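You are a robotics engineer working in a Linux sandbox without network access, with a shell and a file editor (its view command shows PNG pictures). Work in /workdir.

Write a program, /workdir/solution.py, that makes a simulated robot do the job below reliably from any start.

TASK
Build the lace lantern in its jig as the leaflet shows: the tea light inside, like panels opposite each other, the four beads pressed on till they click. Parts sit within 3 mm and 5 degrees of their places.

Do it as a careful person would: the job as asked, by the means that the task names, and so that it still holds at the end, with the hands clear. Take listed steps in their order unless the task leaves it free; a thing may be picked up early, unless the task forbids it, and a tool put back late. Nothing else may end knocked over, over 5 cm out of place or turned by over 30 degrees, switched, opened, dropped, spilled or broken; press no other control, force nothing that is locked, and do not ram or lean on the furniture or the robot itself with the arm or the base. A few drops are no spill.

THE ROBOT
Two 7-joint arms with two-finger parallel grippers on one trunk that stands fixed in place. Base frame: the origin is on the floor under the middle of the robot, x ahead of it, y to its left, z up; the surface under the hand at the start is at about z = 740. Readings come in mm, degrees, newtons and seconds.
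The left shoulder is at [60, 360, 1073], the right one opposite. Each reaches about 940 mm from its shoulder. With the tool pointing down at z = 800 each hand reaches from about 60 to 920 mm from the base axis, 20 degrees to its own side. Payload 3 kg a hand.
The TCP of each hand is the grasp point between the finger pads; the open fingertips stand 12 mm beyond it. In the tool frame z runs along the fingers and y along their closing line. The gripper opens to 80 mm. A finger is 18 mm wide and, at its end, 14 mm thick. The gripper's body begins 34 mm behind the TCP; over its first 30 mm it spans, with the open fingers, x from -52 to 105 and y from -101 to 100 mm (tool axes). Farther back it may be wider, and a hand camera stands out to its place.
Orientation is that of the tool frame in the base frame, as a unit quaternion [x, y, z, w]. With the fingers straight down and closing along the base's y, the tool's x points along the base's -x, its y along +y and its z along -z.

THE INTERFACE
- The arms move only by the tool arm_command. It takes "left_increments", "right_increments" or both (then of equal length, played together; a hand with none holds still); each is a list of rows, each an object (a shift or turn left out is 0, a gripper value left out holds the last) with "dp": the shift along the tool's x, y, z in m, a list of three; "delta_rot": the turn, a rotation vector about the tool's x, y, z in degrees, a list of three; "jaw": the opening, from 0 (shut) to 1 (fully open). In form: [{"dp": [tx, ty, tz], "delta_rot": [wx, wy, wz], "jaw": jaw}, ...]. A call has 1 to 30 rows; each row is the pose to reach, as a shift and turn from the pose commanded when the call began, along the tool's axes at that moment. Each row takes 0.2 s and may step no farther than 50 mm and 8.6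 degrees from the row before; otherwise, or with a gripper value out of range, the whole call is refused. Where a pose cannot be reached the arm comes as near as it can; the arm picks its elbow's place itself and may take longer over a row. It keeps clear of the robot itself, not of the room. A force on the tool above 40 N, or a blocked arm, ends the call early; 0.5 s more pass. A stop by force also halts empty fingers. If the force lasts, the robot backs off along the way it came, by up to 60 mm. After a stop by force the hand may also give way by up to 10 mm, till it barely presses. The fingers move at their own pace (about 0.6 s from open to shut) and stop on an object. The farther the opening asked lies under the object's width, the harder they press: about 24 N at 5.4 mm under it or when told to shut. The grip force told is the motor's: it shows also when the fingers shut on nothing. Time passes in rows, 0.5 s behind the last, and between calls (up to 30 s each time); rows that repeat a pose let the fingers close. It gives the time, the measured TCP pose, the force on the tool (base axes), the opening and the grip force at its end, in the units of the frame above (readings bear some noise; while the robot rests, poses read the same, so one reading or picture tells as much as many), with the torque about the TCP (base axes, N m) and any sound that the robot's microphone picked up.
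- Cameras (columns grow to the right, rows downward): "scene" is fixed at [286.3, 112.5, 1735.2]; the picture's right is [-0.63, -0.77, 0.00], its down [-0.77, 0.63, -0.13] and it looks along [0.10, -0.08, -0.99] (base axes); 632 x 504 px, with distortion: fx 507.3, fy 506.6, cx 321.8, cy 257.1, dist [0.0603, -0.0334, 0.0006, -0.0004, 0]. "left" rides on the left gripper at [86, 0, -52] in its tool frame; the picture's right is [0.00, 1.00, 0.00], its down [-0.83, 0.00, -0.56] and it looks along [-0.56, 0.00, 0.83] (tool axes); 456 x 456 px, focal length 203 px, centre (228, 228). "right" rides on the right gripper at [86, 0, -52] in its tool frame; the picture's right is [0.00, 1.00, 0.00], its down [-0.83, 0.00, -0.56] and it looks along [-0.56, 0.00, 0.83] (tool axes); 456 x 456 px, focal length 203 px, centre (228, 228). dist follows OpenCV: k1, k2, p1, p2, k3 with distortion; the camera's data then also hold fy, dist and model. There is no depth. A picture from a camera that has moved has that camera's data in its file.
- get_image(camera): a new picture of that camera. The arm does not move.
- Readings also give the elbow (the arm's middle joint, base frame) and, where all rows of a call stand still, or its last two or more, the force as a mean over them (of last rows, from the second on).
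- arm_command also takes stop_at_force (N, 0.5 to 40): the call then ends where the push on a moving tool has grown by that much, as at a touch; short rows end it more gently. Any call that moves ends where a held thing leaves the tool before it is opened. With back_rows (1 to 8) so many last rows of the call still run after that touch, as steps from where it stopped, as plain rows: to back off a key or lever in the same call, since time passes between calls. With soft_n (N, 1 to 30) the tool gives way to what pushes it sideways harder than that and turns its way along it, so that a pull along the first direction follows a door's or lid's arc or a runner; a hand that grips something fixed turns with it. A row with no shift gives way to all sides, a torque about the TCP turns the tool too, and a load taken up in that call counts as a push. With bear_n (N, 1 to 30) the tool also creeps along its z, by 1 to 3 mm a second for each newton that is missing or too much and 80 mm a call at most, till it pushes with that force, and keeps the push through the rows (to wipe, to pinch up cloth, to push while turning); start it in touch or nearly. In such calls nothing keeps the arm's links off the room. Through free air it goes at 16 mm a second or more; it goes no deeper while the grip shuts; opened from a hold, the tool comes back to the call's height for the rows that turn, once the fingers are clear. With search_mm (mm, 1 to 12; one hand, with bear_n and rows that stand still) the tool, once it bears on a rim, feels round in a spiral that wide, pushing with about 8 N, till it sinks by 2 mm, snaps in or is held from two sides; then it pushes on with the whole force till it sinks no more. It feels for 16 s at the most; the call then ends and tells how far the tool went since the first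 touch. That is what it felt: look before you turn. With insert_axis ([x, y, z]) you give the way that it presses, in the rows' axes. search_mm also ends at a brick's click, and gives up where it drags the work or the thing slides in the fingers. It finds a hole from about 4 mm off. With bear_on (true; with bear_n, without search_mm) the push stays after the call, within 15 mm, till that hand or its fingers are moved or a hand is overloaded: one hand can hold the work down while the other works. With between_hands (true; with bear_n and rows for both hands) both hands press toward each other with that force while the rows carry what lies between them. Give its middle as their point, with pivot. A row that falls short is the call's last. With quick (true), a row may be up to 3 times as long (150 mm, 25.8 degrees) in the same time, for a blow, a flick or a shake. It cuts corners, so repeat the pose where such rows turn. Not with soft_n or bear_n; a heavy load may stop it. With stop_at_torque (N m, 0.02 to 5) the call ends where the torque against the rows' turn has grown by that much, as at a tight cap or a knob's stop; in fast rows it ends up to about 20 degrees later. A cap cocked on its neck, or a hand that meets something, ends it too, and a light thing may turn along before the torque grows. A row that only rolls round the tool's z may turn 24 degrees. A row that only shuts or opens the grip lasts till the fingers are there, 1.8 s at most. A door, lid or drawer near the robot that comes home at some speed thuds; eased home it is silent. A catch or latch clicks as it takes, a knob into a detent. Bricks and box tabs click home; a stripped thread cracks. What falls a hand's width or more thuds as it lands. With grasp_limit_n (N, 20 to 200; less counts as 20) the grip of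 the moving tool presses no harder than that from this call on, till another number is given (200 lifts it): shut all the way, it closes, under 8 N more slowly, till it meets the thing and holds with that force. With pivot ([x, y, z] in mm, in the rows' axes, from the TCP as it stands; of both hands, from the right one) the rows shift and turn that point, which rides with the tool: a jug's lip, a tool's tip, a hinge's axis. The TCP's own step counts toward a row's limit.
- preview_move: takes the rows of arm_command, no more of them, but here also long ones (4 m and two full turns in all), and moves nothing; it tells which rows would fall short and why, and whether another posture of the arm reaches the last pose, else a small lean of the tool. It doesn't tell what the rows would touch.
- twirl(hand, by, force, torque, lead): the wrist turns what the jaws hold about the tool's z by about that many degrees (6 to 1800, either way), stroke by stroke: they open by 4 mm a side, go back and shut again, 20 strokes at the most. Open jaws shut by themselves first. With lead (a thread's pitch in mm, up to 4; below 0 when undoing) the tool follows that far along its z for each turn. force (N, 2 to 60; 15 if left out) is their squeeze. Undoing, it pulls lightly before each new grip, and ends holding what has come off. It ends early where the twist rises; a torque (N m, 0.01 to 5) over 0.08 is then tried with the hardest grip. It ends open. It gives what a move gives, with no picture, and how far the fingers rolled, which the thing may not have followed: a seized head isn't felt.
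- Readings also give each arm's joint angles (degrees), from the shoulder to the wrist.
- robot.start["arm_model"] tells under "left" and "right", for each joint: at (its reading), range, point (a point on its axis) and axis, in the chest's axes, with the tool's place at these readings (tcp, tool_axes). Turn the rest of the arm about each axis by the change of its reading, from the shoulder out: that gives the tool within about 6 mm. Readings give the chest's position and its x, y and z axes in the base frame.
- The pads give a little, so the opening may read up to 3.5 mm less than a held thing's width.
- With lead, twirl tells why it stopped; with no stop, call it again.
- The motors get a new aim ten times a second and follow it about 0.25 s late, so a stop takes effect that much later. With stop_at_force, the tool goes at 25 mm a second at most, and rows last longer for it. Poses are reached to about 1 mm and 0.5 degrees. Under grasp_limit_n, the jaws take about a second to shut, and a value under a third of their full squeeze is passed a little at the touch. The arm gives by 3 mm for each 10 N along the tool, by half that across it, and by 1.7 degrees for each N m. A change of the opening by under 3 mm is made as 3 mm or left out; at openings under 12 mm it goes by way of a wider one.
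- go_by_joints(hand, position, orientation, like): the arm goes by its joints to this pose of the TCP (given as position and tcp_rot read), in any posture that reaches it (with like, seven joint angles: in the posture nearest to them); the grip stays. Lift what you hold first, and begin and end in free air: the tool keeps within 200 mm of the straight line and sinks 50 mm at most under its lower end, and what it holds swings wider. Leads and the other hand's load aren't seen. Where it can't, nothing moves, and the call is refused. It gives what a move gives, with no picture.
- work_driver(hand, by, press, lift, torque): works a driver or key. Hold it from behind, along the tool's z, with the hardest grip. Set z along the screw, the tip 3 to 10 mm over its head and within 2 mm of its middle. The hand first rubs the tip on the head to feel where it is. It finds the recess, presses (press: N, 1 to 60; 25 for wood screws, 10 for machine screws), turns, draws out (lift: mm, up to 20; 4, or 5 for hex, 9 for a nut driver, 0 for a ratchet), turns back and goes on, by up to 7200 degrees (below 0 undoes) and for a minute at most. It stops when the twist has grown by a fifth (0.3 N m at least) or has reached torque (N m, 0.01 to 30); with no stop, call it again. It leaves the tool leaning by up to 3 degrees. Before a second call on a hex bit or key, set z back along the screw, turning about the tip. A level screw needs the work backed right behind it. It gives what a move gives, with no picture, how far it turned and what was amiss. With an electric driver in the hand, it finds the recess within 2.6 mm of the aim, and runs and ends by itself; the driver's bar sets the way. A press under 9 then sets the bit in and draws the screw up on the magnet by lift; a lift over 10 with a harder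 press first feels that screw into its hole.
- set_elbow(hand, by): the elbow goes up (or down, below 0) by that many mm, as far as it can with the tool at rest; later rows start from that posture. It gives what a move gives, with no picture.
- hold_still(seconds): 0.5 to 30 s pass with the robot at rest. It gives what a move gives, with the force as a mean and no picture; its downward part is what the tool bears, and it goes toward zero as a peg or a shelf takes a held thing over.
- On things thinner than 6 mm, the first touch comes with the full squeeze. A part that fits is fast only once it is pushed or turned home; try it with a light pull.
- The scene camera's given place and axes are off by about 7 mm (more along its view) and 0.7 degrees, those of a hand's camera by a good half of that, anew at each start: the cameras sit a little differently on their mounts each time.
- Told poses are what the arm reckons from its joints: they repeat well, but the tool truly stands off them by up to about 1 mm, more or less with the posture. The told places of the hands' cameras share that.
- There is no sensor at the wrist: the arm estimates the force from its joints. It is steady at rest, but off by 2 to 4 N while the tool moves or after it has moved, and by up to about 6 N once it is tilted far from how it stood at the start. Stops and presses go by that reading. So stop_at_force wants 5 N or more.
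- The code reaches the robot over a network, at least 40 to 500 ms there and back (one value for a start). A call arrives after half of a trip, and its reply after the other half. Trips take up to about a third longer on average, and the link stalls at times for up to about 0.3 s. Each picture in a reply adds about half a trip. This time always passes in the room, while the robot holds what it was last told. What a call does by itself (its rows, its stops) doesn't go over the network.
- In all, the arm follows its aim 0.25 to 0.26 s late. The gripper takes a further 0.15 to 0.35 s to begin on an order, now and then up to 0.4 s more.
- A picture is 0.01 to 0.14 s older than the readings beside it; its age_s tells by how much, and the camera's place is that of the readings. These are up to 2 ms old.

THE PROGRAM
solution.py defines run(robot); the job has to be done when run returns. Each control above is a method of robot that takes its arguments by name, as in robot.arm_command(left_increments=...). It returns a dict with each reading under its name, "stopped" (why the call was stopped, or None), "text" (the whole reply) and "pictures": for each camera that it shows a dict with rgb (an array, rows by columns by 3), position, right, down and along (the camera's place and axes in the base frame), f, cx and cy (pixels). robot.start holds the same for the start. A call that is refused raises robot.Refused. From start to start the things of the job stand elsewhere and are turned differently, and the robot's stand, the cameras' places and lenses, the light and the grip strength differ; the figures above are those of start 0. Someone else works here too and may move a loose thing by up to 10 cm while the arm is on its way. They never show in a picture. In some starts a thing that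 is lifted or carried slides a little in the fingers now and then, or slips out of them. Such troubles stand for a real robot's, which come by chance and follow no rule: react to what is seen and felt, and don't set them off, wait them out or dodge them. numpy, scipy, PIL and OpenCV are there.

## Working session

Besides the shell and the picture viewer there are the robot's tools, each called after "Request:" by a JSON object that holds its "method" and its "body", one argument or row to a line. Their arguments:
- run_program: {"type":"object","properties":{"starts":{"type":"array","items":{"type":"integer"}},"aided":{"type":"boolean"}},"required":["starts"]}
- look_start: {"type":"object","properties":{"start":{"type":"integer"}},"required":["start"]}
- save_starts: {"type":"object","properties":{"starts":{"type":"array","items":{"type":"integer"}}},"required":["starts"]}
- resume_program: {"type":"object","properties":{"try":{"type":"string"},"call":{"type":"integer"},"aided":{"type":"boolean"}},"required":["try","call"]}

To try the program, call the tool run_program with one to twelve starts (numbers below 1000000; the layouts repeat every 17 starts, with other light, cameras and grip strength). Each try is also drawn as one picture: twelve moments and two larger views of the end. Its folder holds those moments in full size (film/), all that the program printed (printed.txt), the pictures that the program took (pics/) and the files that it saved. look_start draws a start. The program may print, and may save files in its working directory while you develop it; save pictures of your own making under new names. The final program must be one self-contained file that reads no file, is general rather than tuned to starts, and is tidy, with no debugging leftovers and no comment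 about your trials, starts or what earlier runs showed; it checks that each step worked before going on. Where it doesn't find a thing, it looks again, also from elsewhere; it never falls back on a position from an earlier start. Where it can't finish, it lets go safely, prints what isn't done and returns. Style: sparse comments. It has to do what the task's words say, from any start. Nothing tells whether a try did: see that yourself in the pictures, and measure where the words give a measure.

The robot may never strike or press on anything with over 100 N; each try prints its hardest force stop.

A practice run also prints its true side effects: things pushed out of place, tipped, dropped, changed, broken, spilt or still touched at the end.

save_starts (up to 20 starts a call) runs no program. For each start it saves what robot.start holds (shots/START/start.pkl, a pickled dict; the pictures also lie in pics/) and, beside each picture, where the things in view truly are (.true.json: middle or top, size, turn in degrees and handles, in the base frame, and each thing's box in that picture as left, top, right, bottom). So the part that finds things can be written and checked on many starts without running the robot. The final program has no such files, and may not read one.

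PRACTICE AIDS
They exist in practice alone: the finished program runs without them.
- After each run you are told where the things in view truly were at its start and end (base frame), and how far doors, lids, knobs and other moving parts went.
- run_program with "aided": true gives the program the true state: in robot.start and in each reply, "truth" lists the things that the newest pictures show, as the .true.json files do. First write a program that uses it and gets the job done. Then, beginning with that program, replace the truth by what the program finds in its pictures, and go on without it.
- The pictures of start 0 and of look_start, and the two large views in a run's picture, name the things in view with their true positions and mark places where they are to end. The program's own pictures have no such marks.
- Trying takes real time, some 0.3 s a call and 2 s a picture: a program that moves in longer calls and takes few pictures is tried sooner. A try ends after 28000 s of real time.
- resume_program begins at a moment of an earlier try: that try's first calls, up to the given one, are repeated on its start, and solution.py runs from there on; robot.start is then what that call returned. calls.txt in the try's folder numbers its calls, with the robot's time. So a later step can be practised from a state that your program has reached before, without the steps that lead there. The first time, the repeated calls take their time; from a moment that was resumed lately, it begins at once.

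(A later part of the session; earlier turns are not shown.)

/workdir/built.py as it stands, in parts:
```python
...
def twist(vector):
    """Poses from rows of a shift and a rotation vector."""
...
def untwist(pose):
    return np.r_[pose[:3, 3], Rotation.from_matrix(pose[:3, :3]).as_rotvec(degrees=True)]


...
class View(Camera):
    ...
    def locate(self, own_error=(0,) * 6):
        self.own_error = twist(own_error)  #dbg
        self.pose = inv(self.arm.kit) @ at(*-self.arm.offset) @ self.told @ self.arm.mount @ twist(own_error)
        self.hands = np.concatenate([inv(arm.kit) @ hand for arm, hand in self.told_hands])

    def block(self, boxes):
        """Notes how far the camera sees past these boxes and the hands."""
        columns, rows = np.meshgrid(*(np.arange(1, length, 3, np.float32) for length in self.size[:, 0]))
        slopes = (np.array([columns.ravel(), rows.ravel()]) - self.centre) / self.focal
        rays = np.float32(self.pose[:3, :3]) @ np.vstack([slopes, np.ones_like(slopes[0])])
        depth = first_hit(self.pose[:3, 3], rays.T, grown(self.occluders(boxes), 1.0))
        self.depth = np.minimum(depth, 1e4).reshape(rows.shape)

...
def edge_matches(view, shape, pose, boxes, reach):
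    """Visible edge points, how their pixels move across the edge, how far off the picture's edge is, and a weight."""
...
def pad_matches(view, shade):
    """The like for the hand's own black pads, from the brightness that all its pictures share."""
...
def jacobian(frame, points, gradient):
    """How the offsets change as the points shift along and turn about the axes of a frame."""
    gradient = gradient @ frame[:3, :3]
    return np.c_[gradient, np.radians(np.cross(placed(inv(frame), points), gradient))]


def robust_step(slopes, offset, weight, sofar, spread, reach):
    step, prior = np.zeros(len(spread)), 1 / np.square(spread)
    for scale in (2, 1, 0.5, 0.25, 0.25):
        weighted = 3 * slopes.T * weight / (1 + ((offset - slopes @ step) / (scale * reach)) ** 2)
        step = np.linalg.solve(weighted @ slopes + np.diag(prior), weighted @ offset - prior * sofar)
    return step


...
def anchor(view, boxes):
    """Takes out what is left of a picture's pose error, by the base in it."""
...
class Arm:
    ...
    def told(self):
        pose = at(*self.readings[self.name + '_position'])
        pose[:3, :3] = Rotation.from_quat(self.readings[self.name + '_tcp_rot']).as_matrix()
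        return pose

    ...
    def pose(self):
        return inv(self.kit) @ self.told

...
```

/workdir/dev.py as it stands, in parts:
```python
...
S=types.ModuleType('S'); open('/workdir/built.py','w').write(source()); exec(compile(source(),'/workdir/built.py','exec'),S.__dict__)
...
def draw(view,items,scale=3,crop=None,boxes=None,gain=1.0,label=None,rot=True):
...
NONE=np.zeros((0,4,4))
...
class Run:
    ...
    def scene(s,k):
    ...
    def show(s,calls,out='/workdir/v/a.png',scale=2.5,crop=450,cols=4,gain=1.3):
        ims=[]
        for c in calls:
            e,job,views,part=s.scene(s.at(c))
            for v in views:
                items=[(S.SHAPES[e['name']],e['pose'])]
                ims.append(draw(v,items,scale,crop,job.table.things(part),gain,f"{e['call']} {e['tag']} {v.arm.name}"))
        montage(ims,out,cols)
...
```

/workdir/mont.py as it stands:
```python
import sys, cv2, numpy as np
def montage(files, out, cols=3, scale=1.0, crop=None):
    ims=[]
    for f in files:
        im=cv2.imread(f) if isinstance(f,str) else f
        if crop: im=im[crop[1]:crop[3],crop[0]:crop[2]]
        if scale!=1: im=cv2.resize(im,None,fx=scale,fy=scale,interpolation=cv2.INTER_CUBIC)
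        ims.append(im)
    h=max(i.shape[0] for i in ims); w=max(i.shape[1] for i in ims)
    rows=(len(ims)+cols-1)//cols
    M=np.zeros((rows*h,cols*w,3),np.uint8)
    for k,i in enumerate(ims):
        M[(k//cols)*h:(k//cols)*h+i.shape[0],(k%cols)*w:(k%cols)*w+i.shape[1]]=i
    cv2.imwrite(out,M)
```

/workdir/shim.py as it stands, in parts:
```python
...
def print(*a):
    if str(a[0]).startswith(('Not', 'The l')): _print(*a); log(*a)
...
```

View /workdir/runs/038_start143/film.png

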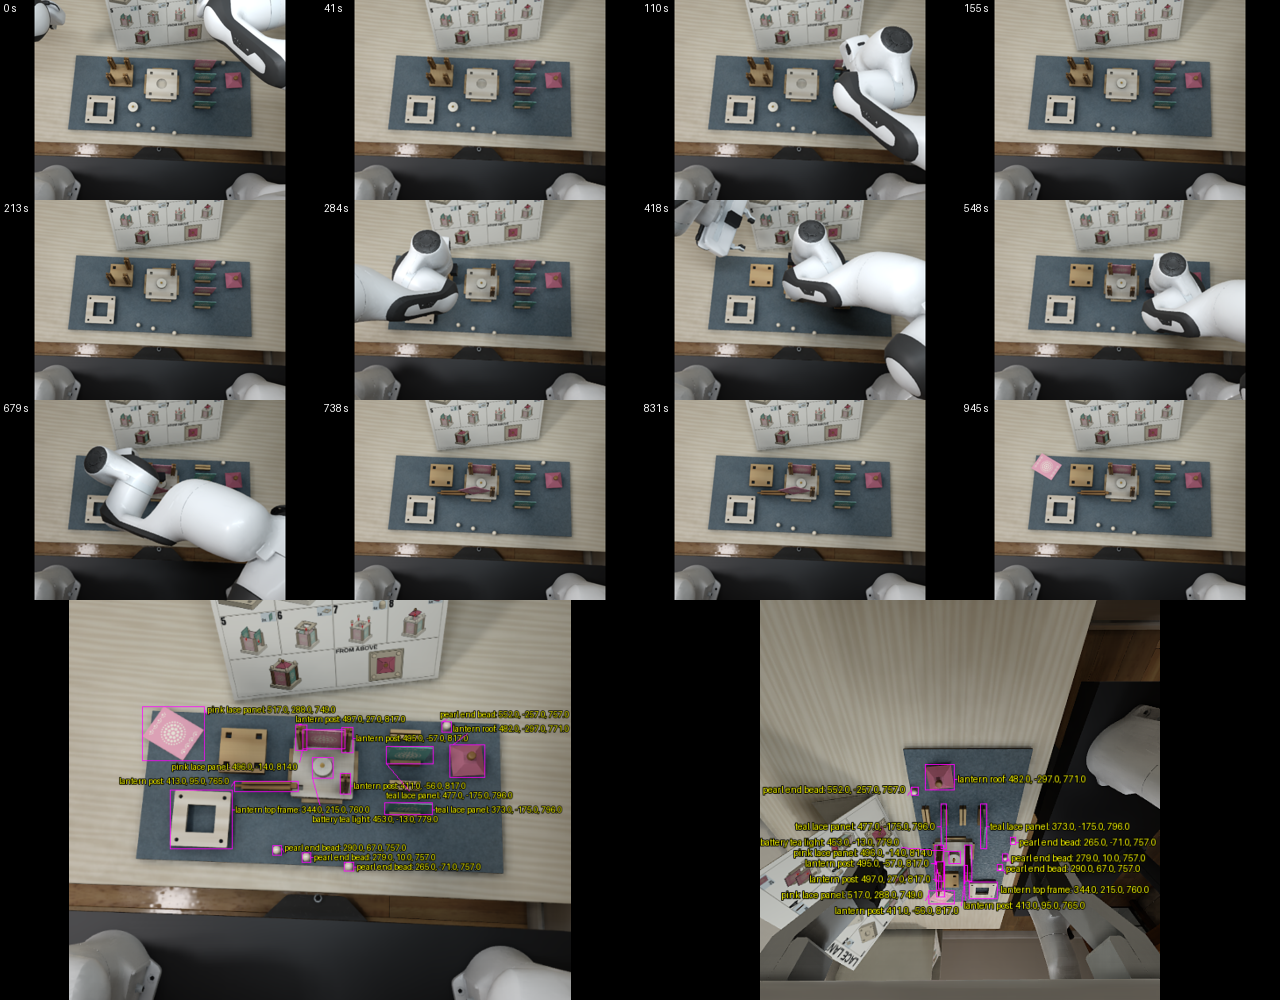

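```bash
cd /workdir; cat > t60.py <<'E'
from dev import *
R=Run('038_start143')
R.show([217,220,249,252],scale=3,crop=450)
E
python3 t60.py; cat src/b_see.py; python3 lg.py '038_start143' 0 60 full | cut -c1-200 | head -30
```

```text
# Pictures

# Per colour: mean and spread of log(red / green) and log(blue / green), against the base's birch.
COLOURS = {'pale': ((0.01, -0.03), (0.07, 0.1)), 'brown': ((0.38, -0.46), (0.14, 0.2)),
           'pink': ((0.45, 0.19), (0.17, 0.12)), 'teal': ((-0.42, -0.04), (0.16, 0.09)),
           'amber': ((0.3, -0.8), (0.15, 0.35)), 'blue': ((-0.16, 0.14), (0.08, 0.08))}
BLUR_LEVELS = (0.8, 1.6, 3.2, 6.4)
# In the tool frame: the hand's camera, and the middles of the open finger pads.
CAMERA = np.array([[0, -0.829, -0.559, 86], [1, 0, 0, 0], [0, -0.559, 0.829, -52], [0, 0, 0, 1]])
PADS = np.array([[-0.6, -45.4, 3.1], [-0.6, 45.4, 3.1]])


def sample(image, pixels, how=cv2.INTER_LINEAR):
    """The image's values at pixels whose first axis holds column and row."""
    count = pixels[0].size
    padded = np.zeros((2, count // 256 + 1, 256), np.float32)
    padded.reshape(2, -1)[:, :count] = pixels.reshape(2, -1)
    values = cv2.remap(image, *padded, how, borderMode=cv2.BORDER_REPLICATE)
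    return values.reshape(-1, *image.shape[2:])[:count].reshape(pixels.shape[1:] + image.shape[2:])


class Camera:
    """Where a hand's camera is in the kit frame, and the hands that may block its sight."""

    def __init__(self, pose, hands, focal=203.0, centre=(228, 228), size=(456, 456)):
        self.pose, self.hands = pose, hands
        self.focal, self.centre, self.size = float(focal), np.float32(centre)[:, None] - 0.5, np.float32(size)[:, None]

    def local(self, points):
        """Points as three rows of the camera's coordinates."""
        return np.float32(self.pose[:3, :3].T @ (np.reshape(points, (-1, 3)) - self.pose[:3, 3]).T)

    def pixels(self, local):
        return self.centre + local[:2] * (self.focal / np.maximum(local[2], 1.0))

    def shows(self, local, pixels, margin=5):
        across, down = np.abs(pixels - self.size / 2) < self.size / 2 - margin
        return (local[2] > 20) & across & down

    def gradient(self, local, normal):
        """How the pixels of local points move along these normals as the points move in the kit frame."""
        slopes = np.c_[normal, -(normal * local[:, :2]).sum(1) / local[:, 2]] * self.focal / local[:, 2:]
        return slopes @ self.pose[:3, :3].T

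    def occluders(self, boxes):
        return np.concatenate([boxes, self.hands])

    def edges(self, shape, pose, boxes):
        """The edge samples in sight: point, pixel, normal, length in pixels, and gradient across the edge."""
        to_camera = inv(self.pose) @ pose
        eye = inv(to_camera)[:3, 3]
        rays = shape.points - eye
        left, right = ((rays * normals).sum(1) < 0 for normals in (shape.left, shape.right))
        local = placed(to_camera, shape.points)
        pixels = self.pixels(local.T)
        keep = np.flatnonzero(((left != right) | (left & right & shape.sharp)) & self.shows(local.T, pixels))
        blockers = np.concatenate([shape.solid, inv(pose) @ grown(self.occluders(boxes), 0.5)])
        keep = keep[first_hit(eye, rays[keep], blockers) > 1 - 1 / norm(rays[keep], axis=1)]
        local = local[keep]
        across = np.cross(shape.stretch[keep] @ to_camera[:3, :3].T, local)
        normal, length = unit(across[:, :2]), self.focal * norm(across, axis=1) / (local ** 2).sum(1)
        return placed(self.pose, local), pixels[:, keep], normal.T, length, self.gradient(local, normal)


class View(Camera):
    """A picture from a hand's camera."""

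    def __init__(self, picture, arm, hands):
        self.arm, self.told_hands = arm, hands
        self.number = picture.get('number')  #dbg
        self.rgb = picture['rgb'].astype(np.float32)
        self.told = at(*picture['position'])
        self.told[:3, :3] = Rotation.from_matrix(np.c_[picture['right'], picture['down'], picture['along']]).as_matrix()
        self.lever = self.told[:3, 3] - arm.told[:3, 3]
        self.maps, self.depth = {}, np.full((2, 2), 1e4, np.float32)
        super().__init__(None, None, picture['f'], (picture['cx'], picture['cy']), self.rgb.shape[1::-1])
        self.locate()
        self.reckoned = self.pose

    def locate(self, own_error=(0,) * 6):
        self.own_error = twist(own_error)  #dbg
        self.pose = inv(self.arm.kit) @ at(*-self.arm.offset) @ self.told @ self.arm.mount @ twist(own_error)
        self.hands = np.concatenate([inv(arm.kit) @ hand for arm, hand in self.told_hands])

    def block(self, boxes):
        """Notes how far the camera sees past these boxes and the hands."""
        columns, rows = np.meshgrid(*(np.arange(1, length, 3, np.float32) for length in self.size[:, 0]))
        slopes = (np.array([columns.ravel(), rows.ravel()]) - self.centre) / self.focal
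        rays = np.float32(self.pose[:3, :3]) @ np.vstack([slopes, np.ones_like(slopes[0])])
        depth = first_hit(self.pose[:3, 3], rays.T, grown(self.occluders(boxes), 1.0))
        self.depth = np.minimum(depth, 1e4).reshape(rows.shape)

    def sees(self, local, pixels):
        return self.shows(local, pixels) & (local[2] < sample(self.depth, (pixels - 1) / 3, cv2.INTER_NEAREST) + 4)

    def logs(self, blur):
        return cv2.GaussianBlur(cv2.log(self.rgb + 8), (0, 0), blur)

    def chroma(self):
        red, green, blue = cv2.split(self.logs(0.8))
        return red - green, blue - green

    def likeness(self, colours, level, pixels):
        """How near the pixels come to each of the colours, up to 1."""
        if colours not in self.maps:
            chroma = [layer - birch for layer, birch in zip(self.chroma(), self.arm.birch)]
            distances = [sum(((layer - mean) / spread) ** 2 for layer, mean, spread in zip(chroma, *COLOURS[colour]))
                         for colour in colours]
            self.maps[colours] = np.uint8(255 * np.exp(-np.minimum(np.dstack(distances), 9) ** 2 / 8))
        if (colours, level) not in self.maps:
            blurred = cv2.GaussianBlur(self.maps[colours], (0, 0), BLUR_LEVELS[level] - 0.3)
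            self.maps[colours, level] = np.atleast_3d(blurred)
        return sample(self.maps[colours, level], pixels) / np.float32(255)

    def edginess(self, level, pixels):
        """The direction of edges as cosine and sine of the doubled angle, fading where there is none."""
        if level not in self.maps:
            logs = self.logs(BLUR_LEVELS[level])
            dx, dy = (cv2.Sobel(logs, cv2.CV_32F, k, 1 - k, ksize=1) for k in (1, 0))
            xx, yy, xy = (sum(cv2.split(product)) for product in (dx * dx, dy * dy, dx * dy))
            total = xx + yy + (0.06 / BLUR_LEVELS[level]) ** 2
            self.maps[level] = np.uint8(128.5 + 127 * np.dstack([(xx - yy) / total, 2 * xy / total]))
        return (sample(self.maps[level], pixels) - np.float32(128)) / 127


def colour_score(colour, points, views):
    """How well each set of points has a colour."""
    total, seen = np.zeros((2, len(points)))
    for view in views:
        local = view.local(points)
        pixels = view.pixels(local)
        visible = view.sees(local, pixels)
        total += (visible * view.likeness((colour,), 1, pixels)[:, 0]).reshape(points.shape[:2]).mean(1)
        seen += visible.reshape(points.shape[:2]).mean(1)
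    return total / (seen + 0.3)


def outline_evidence(shape, poses, view, blur, share=1.0):
    """Per pose, in pixels of outline: what lies on edges that enclose the shape's colour, what is seen, and all."""
    if len(poses) > 600:
        return np.hstack([outline_evidence(shape, some, view, blur, share) for some in batches(poses, 600)])
    evidence, middles = np.zeros((3, len(poses))), view.local(placed(poses, shape.middle[None]))
    framed = view.shows(middles, view.pixels(middles), -view.focal * shape.radius / np.maximum(middles[2], 20))
    if not framed.any():
        return evidence
    some = np.flatnonzero(shape.lots < share)
    to_camera = np.float32(inv(view.pose) @ poses[framed])
    turned, shift = to_camera[:, :3, :3].swapaxes(0, 1).copy(), to_camera[:, :3, 3].T
    eyes = -(turned * shift[..., None]).sum(0)
    left, right = (eyes @ normals[some].T > (normals * shape.points)[some].sum(1)
                   for normals in (shape.left, shape.right))
    pairs = np.flatnonzero(left != right)
    which, edge = np.divmod(pairs, len(some))
    local, (dx, dy, dz) = ((turned @ vectors[some].T).reshape(3, -1).take(pairs, 1)
                           for vectors in (shape.points, shape.stretch))
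    x, y, z = local = local + shift.take(which, 1)
    across = np.array([dy * z - dz * y, dz * x - dx * z])
    length = np.sqrt((across ** 2).sum(0)) + 1e-6
    nx, ny = normal = across / np.where(left.take(pairs), -length, length)
    distance = norm(middles[:, framed], axis=0).mean()
    level = int(np.clip(np.log2(blur * view.focal / distance / BLUR_LEVELS[0]) + 0.5, 0, 3))
    pixels, outward = view.pixels(local), normal * (0.7 + BLUR_LEVELS[level])
    cosine, sine = view.edginess(level, pixels).T
    agree = cosine * (nx * nx - ny * ny) + sine * 2 * nx * ny
    tint = np.arange(len(edge)) * len(shape.colours) + shape.tints[some].take(edge)
    inside, outside = (view.likeness(shape.colours, level, pixels + way * outward).take(tint) for way in (-1, 1))
    value = 0.8 * agree * (0.3 + 0.7 * inside) + 0.2 * (inside - outside)
    length *= view.focal / (x * x + y * y + z * z)
    visible = length * view.sees(local, pixels)
    evidence[:, framed] = [np.bincount(which, amount, len(eyes)) for amount in (visible * value, visible, length)]
    return evidence


def outline_score(shape, poses, views, blur, share=1.0):
    """How well the visible outline of the shape fits the pictures at each pose, up to 1."""
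    if not len(poses):
        return np.zeros(0)
    total, seen, whole = sum(outline_evidence(shape, poses, view, blur, share) for view in views)
    return total / (seen + 0.15 * whole / len(views) ** 0.5 + 1e-9)


def distinct_score(shape, poses, views, blur, share=1.0):
    """The outline score, less what a small shape would also get beside it on a long edge."""
    scores = outline_score(shape, poses, views, blur, share)
    if shape.radius > 15:
        return scores
    beside = np.array([[outline_score(shape, at(*(way * shift)) @ poses, views, blur, share) for shift in (-20, 20)]
                       for way in np.eye(3)[:2]])
    return scores - np.maximum(beside.mean(1).max(0), 0)


def support(shape, poses, views, blur):
    """Compares nearby poses: outline that fits counts for a pose, outline that does not counts against it."""
    total, seen, whole = np.stack([outline_evidence(shape, poses, view, blur) for view in views], 1)
    say = np.sqrt(np.median(whole, axis=1, keepdims=True) + 1)
    return ((total - 0.15 * seen) / say).sum(0) / say.sum()


def edge_matches(view, shape, pose, boxes, reach):
    """Visible edge points, how their pixels move across the edge, how far off the picture's edge is, and a weight."""
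    points, pixels, normal, length, gradient = view.edges(shape, pose, boxes)
    steps = np.arange(-reach - 1, reach + 1.01, 0.5)
    line, along = pixels[..., None] + steps * normal[..., None], np.array([normal[1], -normal[0]])[..., None]
    profile = sum(sample(view.rgb, line + k * along, cv2.INTER_CUBIC) for k in (-0.8, 0, 0.8)) / 3
    slope = norm(profile[:, 2:] - profile[:, :-2], axis=-1)
    before, here, after = slope[:, :-2], slope[:, 1:-1], slope[:, 2:]
    peaks = np.where((here >= before) & (here >= after), here, 0)
    best = np.arange(len(points)), np.argmax(np.sqrt(peaks) * np.exp(-(steps[2:-2] / reach) ** 2), 1)
    offset = steps[2:-2][best[1]] + 0.25 * (before - after)[best] / np.minimum((before - 2 * here + after)[best], -1e-6)
    contrast = peaks[best] / (0.1 * profile.mean((1, 2)) + 4)
    weight = contrast ** 2 / (contrast ** 2 + 1) * np.minimum(length / 4, 1.5)
    return points, gradient, offset, weight * 60 / (60 + weight.sum())


def pad_matches(view, shade):
    """The like for the hand's own black pads, from the brightness that all its pictures share."""
    local, window, offsets = placed(inv(CAMERA @ view.arm.mount), PADS), grid(range(-36, 37), range(-36, 37)), []
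    for pixel in view.pixels(local.T).T:
        values = sample(shade, (pixel + window).T)
        offsets.append(window[values < np.percentile(values, (10, 60)) @ (0.6, 0.4)].mean(0))
    local, normal = np.repeat(local, 2, 0), np.tile(np.eye(2), (2, 1))
    return placed(view.pose, local), view.gradient(local, normal), np.ravel(offsets), np.full(4, 50.0)


def jacobian(frame, points, gradient):
    """How the offsets change as the points shift along and turn about the axes of a frame."""
    gradient = gradient @ frame[:3, :3]
    return np.c_[gradient, np.radians(np.cross(placed(inv(frame), points), gradient))]


def robust_step(slopes, offset, weight, sofar, spread, reach):
    step, prior = np.zeros(len(spread)), 1 / np.square(spread)
    for scale in (2, 1, 0.5, 0.25, 0.25):
        weighted = 3 * slopes.T * weight / (1 + ((offset - slopes @ step) / (scale * reach)) ** 2)
        step = np.linalg.solve(weighted @ slopes + np.diag(prior), weighted @ offset - prior * sofar)
    return step


def fit(shape, pose, views, boxes, spread, about=None, reaches=(2.5, 2, 1.5)):
    """Moves a pose onto the pictures' edges; spread is how far it may be off, in the frame `about`."""
    about = at(*placed(pose, shape.middle)) if about is None else about
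    change = np.zeros(6)
    for reach in reaches:
        frame = about @ twist(change)
        matches = [edge_matches(view, shape, frame @ inv(about) @ pose, boxes, reach) for view in views]
        points, gradient, offset, weight = map(np.concatenate, zip(*matches))
        change += robust_step(jacobian(frame, points, gradient), offset, weight, change, spread, reach)
    return about @ twist(change) @ inv(about) @ pose


def anchor(view, boxes):
    """Takes out what is left of a picture's pose error, by the base in it."""
    change, spread = np.zeros(6), [0.5] * 3 + [0.02] * 3
    for reach in (2, 1.5):
        points, gradient, offset, weight = edge_matches(view, BASE, np.eye(4), boxes, reach)
        change += robust_step(-jacobian(view.pose, points, gradient), offset, weight, change, spread, reach)
        view.locate(change)


def calibrate(arm, views):
    """Fits the base's pose, as this arm reckons it, together with the seat of the arm's camera."""
    axes = np.concatenate([np.c_[np.eye(3), view.told[:3, :3]] for view in views])
    arm.offset = np.linalg.lstsq(axes, np.concatenate([view.lever for view in views]), rcond=None)[0][:3]
    for view in views:
        view.locate()
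        view.block(NOTHING)
    seen_at = [climb(BASE, np.eye(4), [view], [5, 5, 3, 0, 0, 1], (8, 8, 5, 3, 2)) for view in views]
    kit, change = arm.kit, np.r_[np.zeros(6), untwist(arm.mount)]
    shade = np.float32(np.percentile([view.rgb.mean(2) for view in views], 75, axis=0))
    for reach in (4, 4, 3, 2, 1.5, 1.5):
        points, gradient, offset, weight = pad_matches(views[0], shade)
        rows = [(np.c_[np.zeros((4, 6)), -jacobian(views[0].pose, points, gradient)], offset, weight)]
        for view, pose in zip(views, seen_at):
            points, gradient, offset, weight = edge_matches(view, BASE, pose, NOTHING, reach)
            offset += ((points - placed(inv(pose), points)) * gradient).sum(1)
            slopes = np.c_[jacobian(np.eye(4), points, gradient), -jacobian(view.pose, points, gradient)]
            rows.append((slopes, offset, weight))
        spread = [20, 20, 20, 0.02, 0.02, 5] + [5] * 3 + [0.6] * 3
        change += robust_step(*map(np.concatenate, zip(*rows)), change, spread, reach)
        arm.kit, arm.mount = kit @ twist(change[:6]), twist(change[6:])
        seen_at = [np.eye(4)] * len(views)
        for view in views:
            view.locate()
    samples = [sample(np.dstack(view.chroma()), view.pixels(view.local(BASE.core))) for view in views]
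    arm.birch = np.median(samples, (0, 1))
    for view in views:
        view.maps.clear()
        anchor(view, NOTHING)


def climb(shape, pose, views, spread, blurs, about=None):
    """Random search round a pose for the best outline, on ever finer blurs."""
    random, spread = np.random.default_rng(0), np.array(spread, float)
    for blur in blurs:
        frame = at(*placed(pose, shape.middle)) if about is None else about
        draws = random.normal(size=(60, 6)) * (spread > 0)
        draws = np.r_[draws, -draws]
        changes = draws * spread * blur / blurs[0]
        scores = support(shape, frame @ twist(changes) @ inv(frame) @ pose, views, blur)
        best = np.argsort(scores - 0.002 * (draws ** 2).sum(1))[-6:]
        pose = frame @ twist(changes[best].mean(0)) @ inv(frame) @ pose
    return pose
## 038_start143
0 == survey 0.00
3 base 0.71 [-100.01 -19.68 0.04 -0.43 0.06 0.26]
6 base 0.58 [-100.07 -15.25 0.03 0.31 0.05 0.27]
21 cal score [0.75]
21 cal left [452.46 -13.72 767.56 0. 0. 0.41] [-0.52 -1.41 1.14 -0.44 0.69 0.03] [0.64, 0.76, 0.96, 0.27, 0.98, 1.42, 0.76, 0.59]
34 NO WAY right [ 42. 9. 1. 127. -3. 48. -26.] [ -87.42 -104.18 262.56] [nan nan nan nan nan nan nan] 10 0 47.00 15
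34 NO WAY right [ 42. 9. 1. 127. -3. 48. -26.] [ -87.42 -104.18 262.56] [nan nan nan nan nan nan nan] 10 0 47.00 7
34 NO WAY right [ 42. 9. 1. 127. -3. 48. -26.] [ -87.42 -104.18 262.56] [nan nan nan nan nan nan nan] 10 0 47.00 12
34 NO WAY right [ 42. 9. 1. 127. -3. 48. -26.] [ -87.42 -104.18 262.56] [nan nan nan nan nan nan nan] 10 0 47.00 7
34 NO WAY right [ 42. 9. 1. 127. -3. 48. -26.] [ -87.42 -104.18 262.56] [nan nan nan nan nan nan nan] 10 0 47.00 3
34 tour 6 7
34 cal score [0.78]
34 cal right [453.15 -15.15 764.86 0. 0. 0.1 ] [ 0.25 -1.22 5.36 -0.15 0.13 0.24] [0.16, 0.37, 0.18, 0.16, 0.09, 0.10, 0.17]
34 spot post 0.47@-0,130,-4,0,0,90 0.46@60,130,-4,0,-0,-1
34 spot teal panel 0.48@-80,-160,-18,-0,-0,90 0.47@24,-159,-18,-0,-0,90
34 spot pink panel 0.52@74,-159,-18,0,0,90 0.45@-27,-160,-18,-1,-1,90
34 spot roof 0.59@28,-282,-18,0,0,5
34 spot frame 0.78@-110,229,-10,-0,-0,-0
34 spot tea light 0.67@-96,106,-18,-0,0,-0
34 spot bead 0.70@-164,81,-18,-0,0,0 0.64@-174,25,-18,-0,0,0
34 == tea light 60.60
46 spot bead 0.53@-189,-56,-18,0,0,-0 0.52@-189,-56,-18,0,0,0
46 plan tea light left 3.47 56 [-95.75 105.79 1.41] grip [-0.4 -1.51 20.86] lean [ 9.86 10. ]
53 hover 0.67 0.73 [ 2.37 1.56 -0.08 -0.15 0.07 -0. ] nearby [0.73, [ 2.35 1.51 -0.08]]
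56 grip 36.10 [-0.67 -0.03 -0.69 -0.15 0.28 -0.1 ]
```

View /workdir/v/a.png

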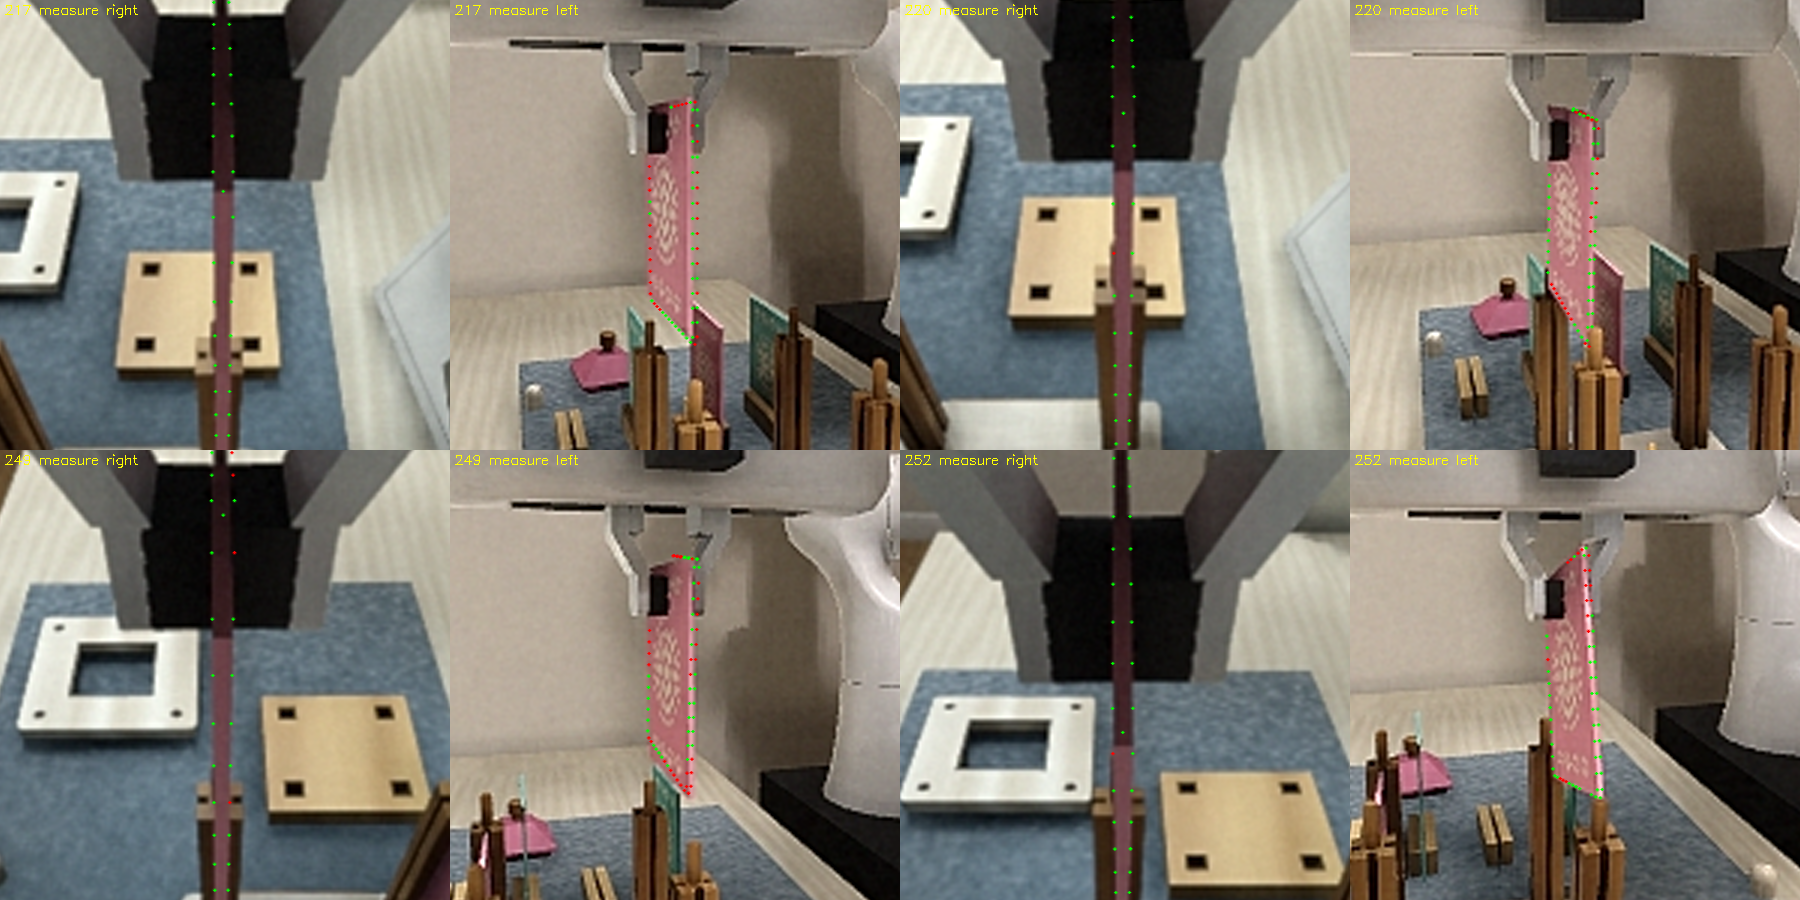

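```bash
cd /workdir; cat > t66.py <<'E'
import glob,re,numpy as np
rows=[]
for d in sorted(glob.glob('runs/03[4578]_*')):
    for l in open(d+'/out.txt'):
        m=re.match(r'\d+ cal (left|right) \[(.*?)\] \[(.*?)\] \[(.*?)\]',l)
        if m:
            k=np.array(m[2].split(),float); mo=np.array(m[3].split(),float); r=np.array(m[4].split(','),float)
            rows.append((np.sqrt((r**2).mean()),d[5:],m[1],k[[2,5]],mo,len(r)))
rows.sort(key=lambda r:-r[0])
for r in rows[:14]: print(round(r[0],2),*r[1:])
print(np.percentile([r[0] for r in rows],[10,50,75,90]))
for h in('left','right'): print(h,np.percentile([r[3][0] for r in rows if r[2]==h],[0,10,50,90,100]),np.percentile([r[3][1] for r in rows if r[2]==h],[0,10,50,90,100]))
# panel measurements
n=0
for d in sorted(glob.glob('runs/03[4578]_*')):
    cur=None
    for l in open(d+'/out.txt'):
        w=l.split()
        if len(w)>2 and w[1]=='plan': cur=w[2]
        if len(w)>2 and w[1]=='watch': me=w[2]
        m=re.match(r'(\d+) held (\S+) \[(.*?)\] (\S+) \[(.*?)\]',l)
        if m and cur in('pink','teal'):
            n+=1; a,b=float(m[2]),float(m[4]); s=np.array(m[5].split(),float)
            if b>1.05*a+0.02 and '143' not in d: print(d[5:],m[1],cur,'merit',me,a,b,s)
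print(n)
E
python3 t66.py
```

```text
0.86 038_start143 left [7.6756e+02 4.1000e-01] [-0.52 -1.41  1.14 -0.44  0.69  0.03] 8
0.73 034_start105 right [ 7.6382e+02 -8.0000e-02] [-2.34  1.59  0.79  0.28  0.64 -0.09] 8
0.48 037_start131 left [ 7.6477e+02 -5.0000e-02] [ 2.55  3.98  2.62 -0.72 -0.26  0.17] 8
0.46 034_start107 right [7.6538e+02 9.0000e-02] [ 0.15  1.16  6.2  -0.37  0.01  0.19] 7
0.46 037_start135 right [7.6534e+02 2.0000e-02] [ 3.53  1.68  7.33 -0.01  0.37  0.16] 8
0.44 035_start120 right [7.6546e+02 2.5000e-01] [ 0.66  3.75 -1.22 -0.87 -0.07 -0.42] 8
0.43 037_start135 left [7.6625e+02 4.0000e-02] [ 0.54 -2.86  1.05 -0.22  0.1   0.02] 8
0.43 035_start118 right [7.6609e+02 1.0000e-02] [-1.54  0.91  3.71 -0.01 -0.06 -0.1 ] 8
0.42 037_start131 right [7.6604e+02 1.9000e-01] [ 3.13  1.78  2.35  0.53  0.25 -0.05] 8
0.42 035_start120 left [7.663e+02 1.800e-01] [ 2.47 -1.73  3.09 -0.1  -0.24 -0.17] 8
0.39 038_start140 right [7.6532e+02 4.0000e-02] [-1.05 -1.24 -4.48  0.1   0.05  0.31] 8
0.37 037_start134 right [7.6619e+02 1.3000e-01] [ 3.78 -1.26 -9.58  0.04 -0.13  0.68] 8
0.37 037_start128 left [7.6568e+02 1.6000e-01] [-2.61  0.17  7.46 -0.05 -0.04 -0.11] 8
0.36 037_start137 left [7.6561e+02 9.0000e-02] [-3.65 -2.6   3.35 -0.11 -0.37  0.1 ] 8
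[0.18222055 0.26452761 0.31562367 0.42521002]
left [764.11  765.048 765.68  766.26  767.56 ] [-0.06   0.01   0.1    0.164  0.41 ]
right [763.82  765.21  765.96  766.416 767.12 ] [-0.1   -0.032  0.04   0.164  0.25 ]
034_start107 226 pink merit 6.69 0.36 0.4 [ 0.09 -0.43 -0.79  0.01  0.73 -0.21]
034_start110 243 pink merit 6.71 0.32 0.38 [ 0.47 -0.44  0.24 -0.07  3.77  0.15]
034_start112 391 teal merit 12.14 0.31 0.5 [-1.65  0.04 10.4  -0.21  0.49 -0.18]
035_start116 215 pink merit 6.77 0.26 0.35 [ 1.560e+00  8.000e-02  1.335e+01  1.000e-02 -6.600e-01  2.100e-01]
035_start120 434 teal merit 11.38 0.33 0.57 [-1.11 -0.11  1.96 -0.24 -1.65 -0.4 ]
037_start135 953 teal merit 12.20 0.32 0.5 [ 6.400e-01 -1.200e-01  1.323e+01 -1.000e-02 -4.400e-01 -4.000e-02]
038_start138 298 pink merit 6.75 0.3 0.35 [ 0.58 -0.14 11.52 -0.03  1.46 -0.04]
038_start138 361 teal merit 12.20 0.3 0.45 [-0.92  0.22  8.49 -0.09  0.43 -0.15]
038_start139 295 pink merit 6.67 0.36 0.4 [ 0.15 -0.31  0.27  0.05 -1.1   0.03]
038_start142 306 pink merit 6.69 0.38 0.42 [ 1.11 -0.31  0.41 -0.1  -0.51 -0.1 ]
038_start142 396 teal merit 12.18 0.29 0.5 [ 0.31 -0.22  9.45 -0.11  0.   -0.1 ]
038_start146 296 teal merit 12.14 0.45 0.51 [ 3.12 -0.   -0.21 -0.11 -0.26 -0.13]
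038_start147 239 pink merit 6.71 0.37 0.41 [ 0.18  0.13 -1.32 -0.13  5.98 -0.14]
310
```

```bash
cd /workdir; cat > t67.py <<'E'
from dev import *
def get(run,name):
    R=Run(run); k=[k for k,e in enumerate(R.kept) if e['tag']=='survey'][0]
    e,job,views,_=R.scene(k); arm=job.arms[name=='right']
    own=[v for v in views if v.arm is arm]
    for v in own:
        r=[c[2] for c in R.calls[:v.number] if name+'_position' in c[2] and c[0]!='get_image'][-1]
        v.lever=v.told[:3,3]-np.array(r[name+'_position'])
    return R,job,arm,own
if __name__=='__main__':
    R,job,arm,own=get(sys.argv[1],sys.argv[2])
    ims=[]
    for v in own:
        print(S.untwist(v.own_error),v.pose[:3,3]); v.locate(); v.block(NONE)
        ims.append(draw(v,[(S.BASE,np.eye(4))],3,450,None,1.2))
    shade=np.float32(np.percentile([v.rgb.mean(2) for v in own],75,axis=0))
    print(S.pad_matches(own[0],shade)[2], arm.offset)
    montage(ims,'v/a.png',4)
E
python3 t67.py 038_start143 left
```

```text
[ 0.58  0.    0.26 -0.    0.01  0.  ] [ 24.03 214.18 428.96]
[-0.11 -0.63 -0.42  0.01 -0.    0.  ] [-37.46 226.01 305.35]
[ 0.92 -0.13  0.27  0.    0.01  0.  ] [ 54.13 161.39 303.46]
[ 0.21  0.12 -0.12 -0.    0.   -0.  ] [-36.98  86.24 305.86]
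[-0.72  0.43 -0.51 -0.   -0.01 -0.  ] [-32.19 -69.21 226.32]
[-0.9  -0.92 -0.6   0.   -0.01 -0.  ] [-164.73   -4.67  174.04]
[ 0.2   0.09 -0.73  0.    0.    0.  ] [-27.97  64.07 226.35]
[-0.31  0.5  -0.02 -0.01 -0.   -0.  ] [-154.16  177.5   261.15]
[-0.   -0.06  0.12  0.01] [ 0.72  2.04 -0.72]
```

View /workdir/v/a.png

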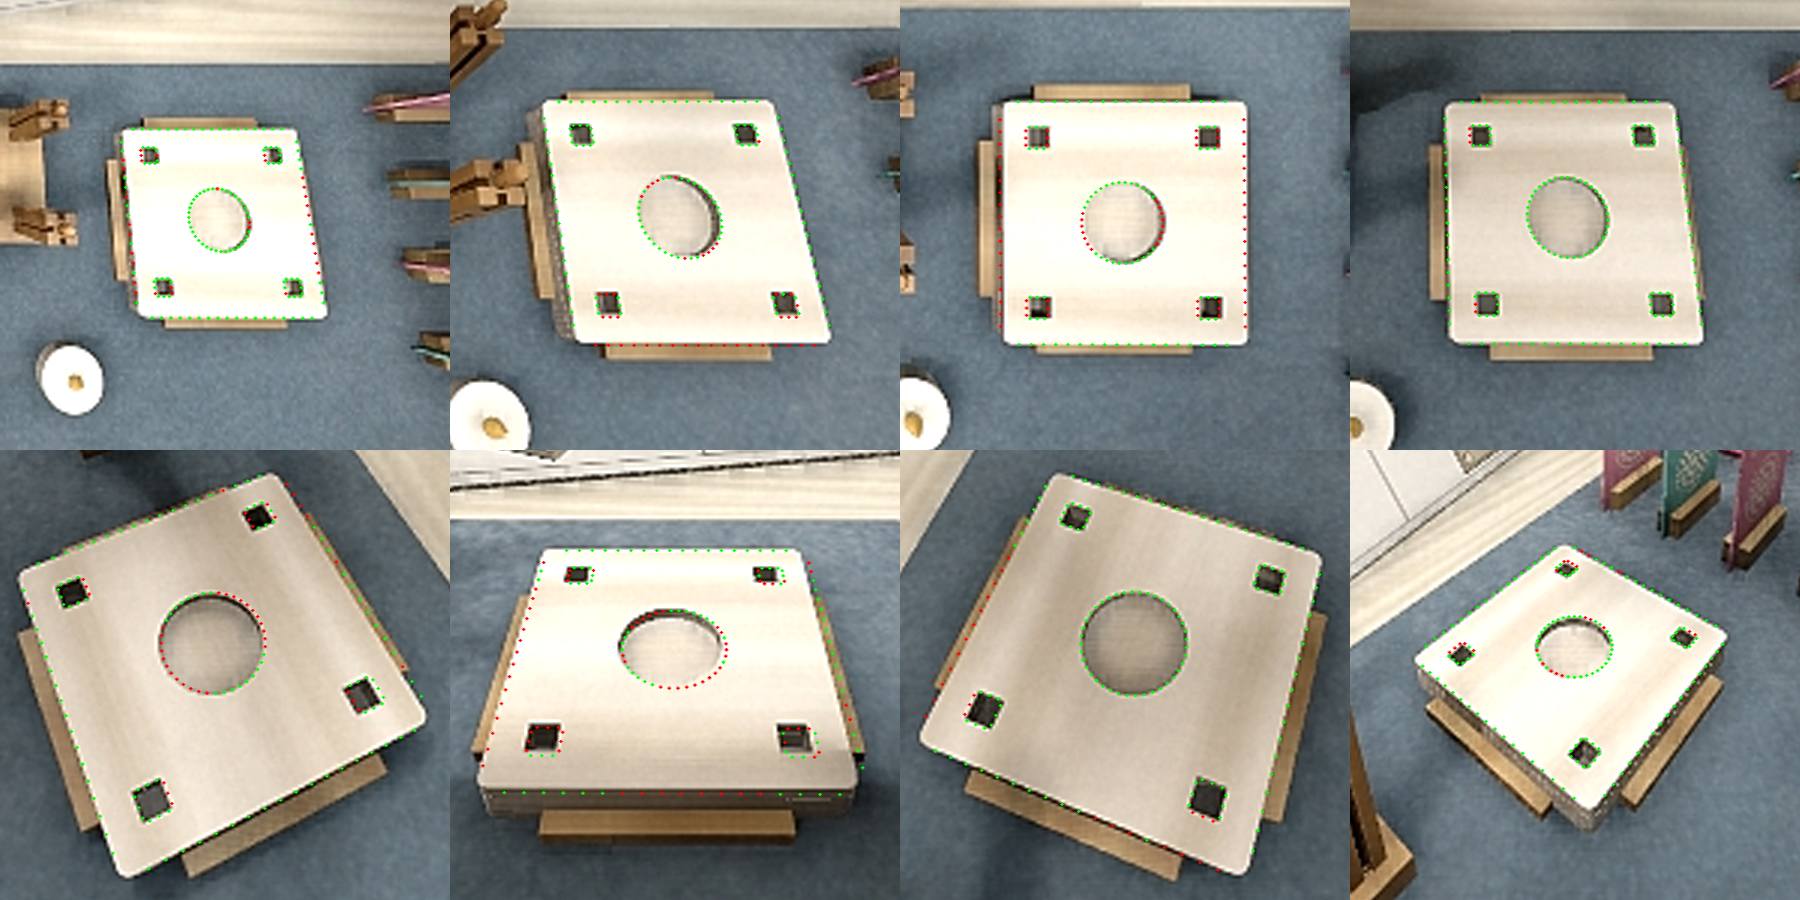

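```bash
cd /workdir; cat > t68.py <<'E'
from dev import *
from t67 import get
def cal(arm,own,pad=50.,tilt=0.02,mspread=5,extra=None):
    kit,change=arm.kit.copy(),np.r_[np.zeros(6),S.untwist(arm.mount)]
    k0,m0=arm.kit.copy(),arm.mount.copy()
    shade=np.float32(np.percentile([v.rgb.mean(2) for v in own],75,axis=0))
    for v in own: v.locate(); v.block(NONE)
    for reach in (3,2,2,1.5,1.5,1.5):
        P,g,o,w=S.pad_matches(own[0],shade)
        rows=[(np.c_[np.zeros((4,6)),-S.jacobian(own[0].pose,P,g)],o,w*pad/50)]
        for v in own:
            P,g,o,w=S.edge_matches(v,S.BASE,np.eye(4),NONE,reach)
            rows.append((np.c_[S.jacobian(np.eye(4),P,g),-S.jacobian(v.pose,P,g)],o,w))
        change+=S.robust_step(*map(np.concatenate,zip(*rows)),change,[20,20,20,tilt,tilt,5]+[mspread]*3+[0.6]*3,reach)
        arm.kit,arm.mount=kit@S.twist(change[:6]),S.twist(change[6:])
        for v in own: v.locate()
    po=S.pad_matches(own[0],shade)[2]
    for v in own: S.anchor(v,NONE)
    r=np.array([np.linalg.norm(v.own_error[:3,3]) for v in own])
    print(f'  pad {pad} tilt {tilt}: rms {np.sqrt((r**2).mean()):.2f}',S.untwist(arm.kit),S.untwist(arm.mount),'pad off',po)
    arm.kit,arm.mount=k0,m0
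if __name__=='__main__':
  for run,h in (('038_start143','left'),('034_start105','right'),('037_start131','left'),('035_start120','right'),('038_start143','right')):
    R,job,arm,own=get(run,h); print(run,h,arm.offset,own[0].focal)
    cal(arm,own); cal(arm,own,0); cal(arm,own,50,1); cal(arm,own,0,1)
E
python3 t68.py
```

```text
038_start143 left [ 0.72  2.04 -0.72] 203.4
  pad 50.0 tilt 0.02: rms 0.86 [452.44 -13.75 767.54   0.     0.     0.42] [-0.51 -1.41  1.13 -0.43  0.69  0.03] pad off [-0.02 -0.01  0.12  0.01]
  pad 0 tilt 0.02: rms 0.69 [452.4  -13.94 769.16   0.     0.    -0.07] [-1.23 -3.28 -0.9  -1.03  0.67  0.53] pad off [-4.98 -0.22  0.45  1.46]
  pad 50 tilt 1: rms 0.77 [452.48 -13.74 767.63   0.32   1.01   0.24] [-0.52 -1.39  1.12 -0.42  0.69  0.03] pad off [-0.05 -0.07  0.12  0.01]
  pad 0 tilt 1: rms 0.67 [452.33 -13.98 768.98   0.27   0.28  -0.04] [-1.43 -3.01 -0.86 -0.96  0.71  0.53] pad off [-5.12 -0.07 -0.14  1.68]
034_start105 right [-0.08 -0.29  0.74] 203.4
  pad 50.0 tilt 0.02: rms 0.73 [553.97  34.88 763.83   0.01  -0.01  -0.07] [-2.36  1.59  0.78  0.28  0.64 -0.09] pad off [-0.01  0.11 -0.06 -0.09]
  pad 0 tilt 0.02: rms 0.60 [553.98  34.71 763.63   0.01  -0.     0.02] [-4.37  1.56  2.87  0.4   0.98  0.  ] pad off [-0.93 -2.81 -5.51 -2.11]
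  pad 50 tilt 1: rms 0.68 [553.9   34.93 763.86   0.44  -0.81  -0.09] [-2.41  1.57  0.78  0.27  0.66 -0.11] pad off [-0.01  0.11 -0.02 -0.08]
  pad 0 tilt 1: rms 0.57 [553.93  34.69 763.89   0.53  -0.45   0.11] [-4.38  1.34  2.38  0.3   0.99 -0.07] pad off [-1.28 -2.37 -4.75 -1.98]
037_start131 left [ 1.7  -0.47 -0.58] 203.4
  pad 50.0 tilt 0.02: rms 0.48 [503.81  84.7  764.74  -0.    -0.01  -0.04] [ 2.52  3.99  2.64 -0.71 -0.25  0.17] pad off [ 0.01  0.03 -0.03  0.01]
  pad 0 tilt 0.02: rms 0.13 [503.97  84.96 765.5   -0.    -0.     0.03] [ 2.33  7.17  2.56 -0.17 -0.2   0.17] pad off [ 0.13  4.98 -0.41  4.92]
  pad 50 tilt 1: rms 0.48 [503.75  84.73 764.72  -0.09  -0.47  -0.01] [ 2.52  3.95  2.62 -0.72 -0.25  0.17] pad off [-0.01 -0.    0.02 -0.01]
  pad 0 tilt 1: rms 0.12 [503.96  84.97 765.53  -0.13  -0.05   0.02] [ 2.34  7.17  2.49 -0.18 -0.2   0.18] pad off [ 0.04  4.98 -0.39  5.04]
035_start120 right [ 0.33 -0.01  0.21] 203.4
  pad 50.0 tilt 0.02: rms 0.44 [503.38 -15.29 765.48   0.    -0.01   0.26] [ 0.64  3.74 -1.21 -0.88 -0.07 -0.42] pad off [-0.03 -0.    0.05  0.03]
  pad 0 tilt 0.02: rms 0.23 [503.58 -15.45 765.61   0.    -0.    -0.01] [ 0.58  6.79 -0.56 -0.27 -0.11 -0.21] pad off [ 0.46  3.24 -1.71  3.83]
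  pad 50 tilt 1: rms 0.43 [503.31 -15.32 765.49   0.3   -0.57   0.27] [ 0.63  3.76 -1.18 -0.88 -0.06 -0.44] pad off [ 0.08 -0.    0.05  0.03]
  pad 0 tilt 1: rms 0.22 [503.56 -15.47 765.66   0.36  -0.02   0.04] [ 0.48  6.87 -0.68 -0.26 -0.09 -0.21] pad off [ 0.22  3.49 -1.7   4.15]
038_start143 right [-0.68 -0.16  0.96] 203.4
  pad 50.0 tilt 0.02: rms 0.18 [453.16 -15.14 764.83   0.     0.     0.06] [ 0.3  -1.18  5.36 -0.14  0.12  0.27] pad off [-0.   -0.11  0.04  0.14]
  pad 0 tilt 0.02: rms 0.14 [453.2  -15.12 764.5    0.     0.    -0.04] [ 0.25 -1.5   5.6  -0.16  0.11  0.38] pad off [-0.07 -1.28 -0.61 -0.59]
  pad 50 tilt 1: rms 0.19 [453.16 -15.16 764.85   0.09   0.11   0.11] [ 0.25 -1.16  5.36 -0.14  0.13  0.25] pad off [-0.01  0.01  0.04  0.14]
  pad 0 tilt 1: rms 0.13 [453.21 -15.13 764.43   0.13   0.14  -0.04] [ 0.17 -1.42  5.72 -0.13  0.13  0.41] pad off [-0.08 -1.35 -0.89 -0.55]
```

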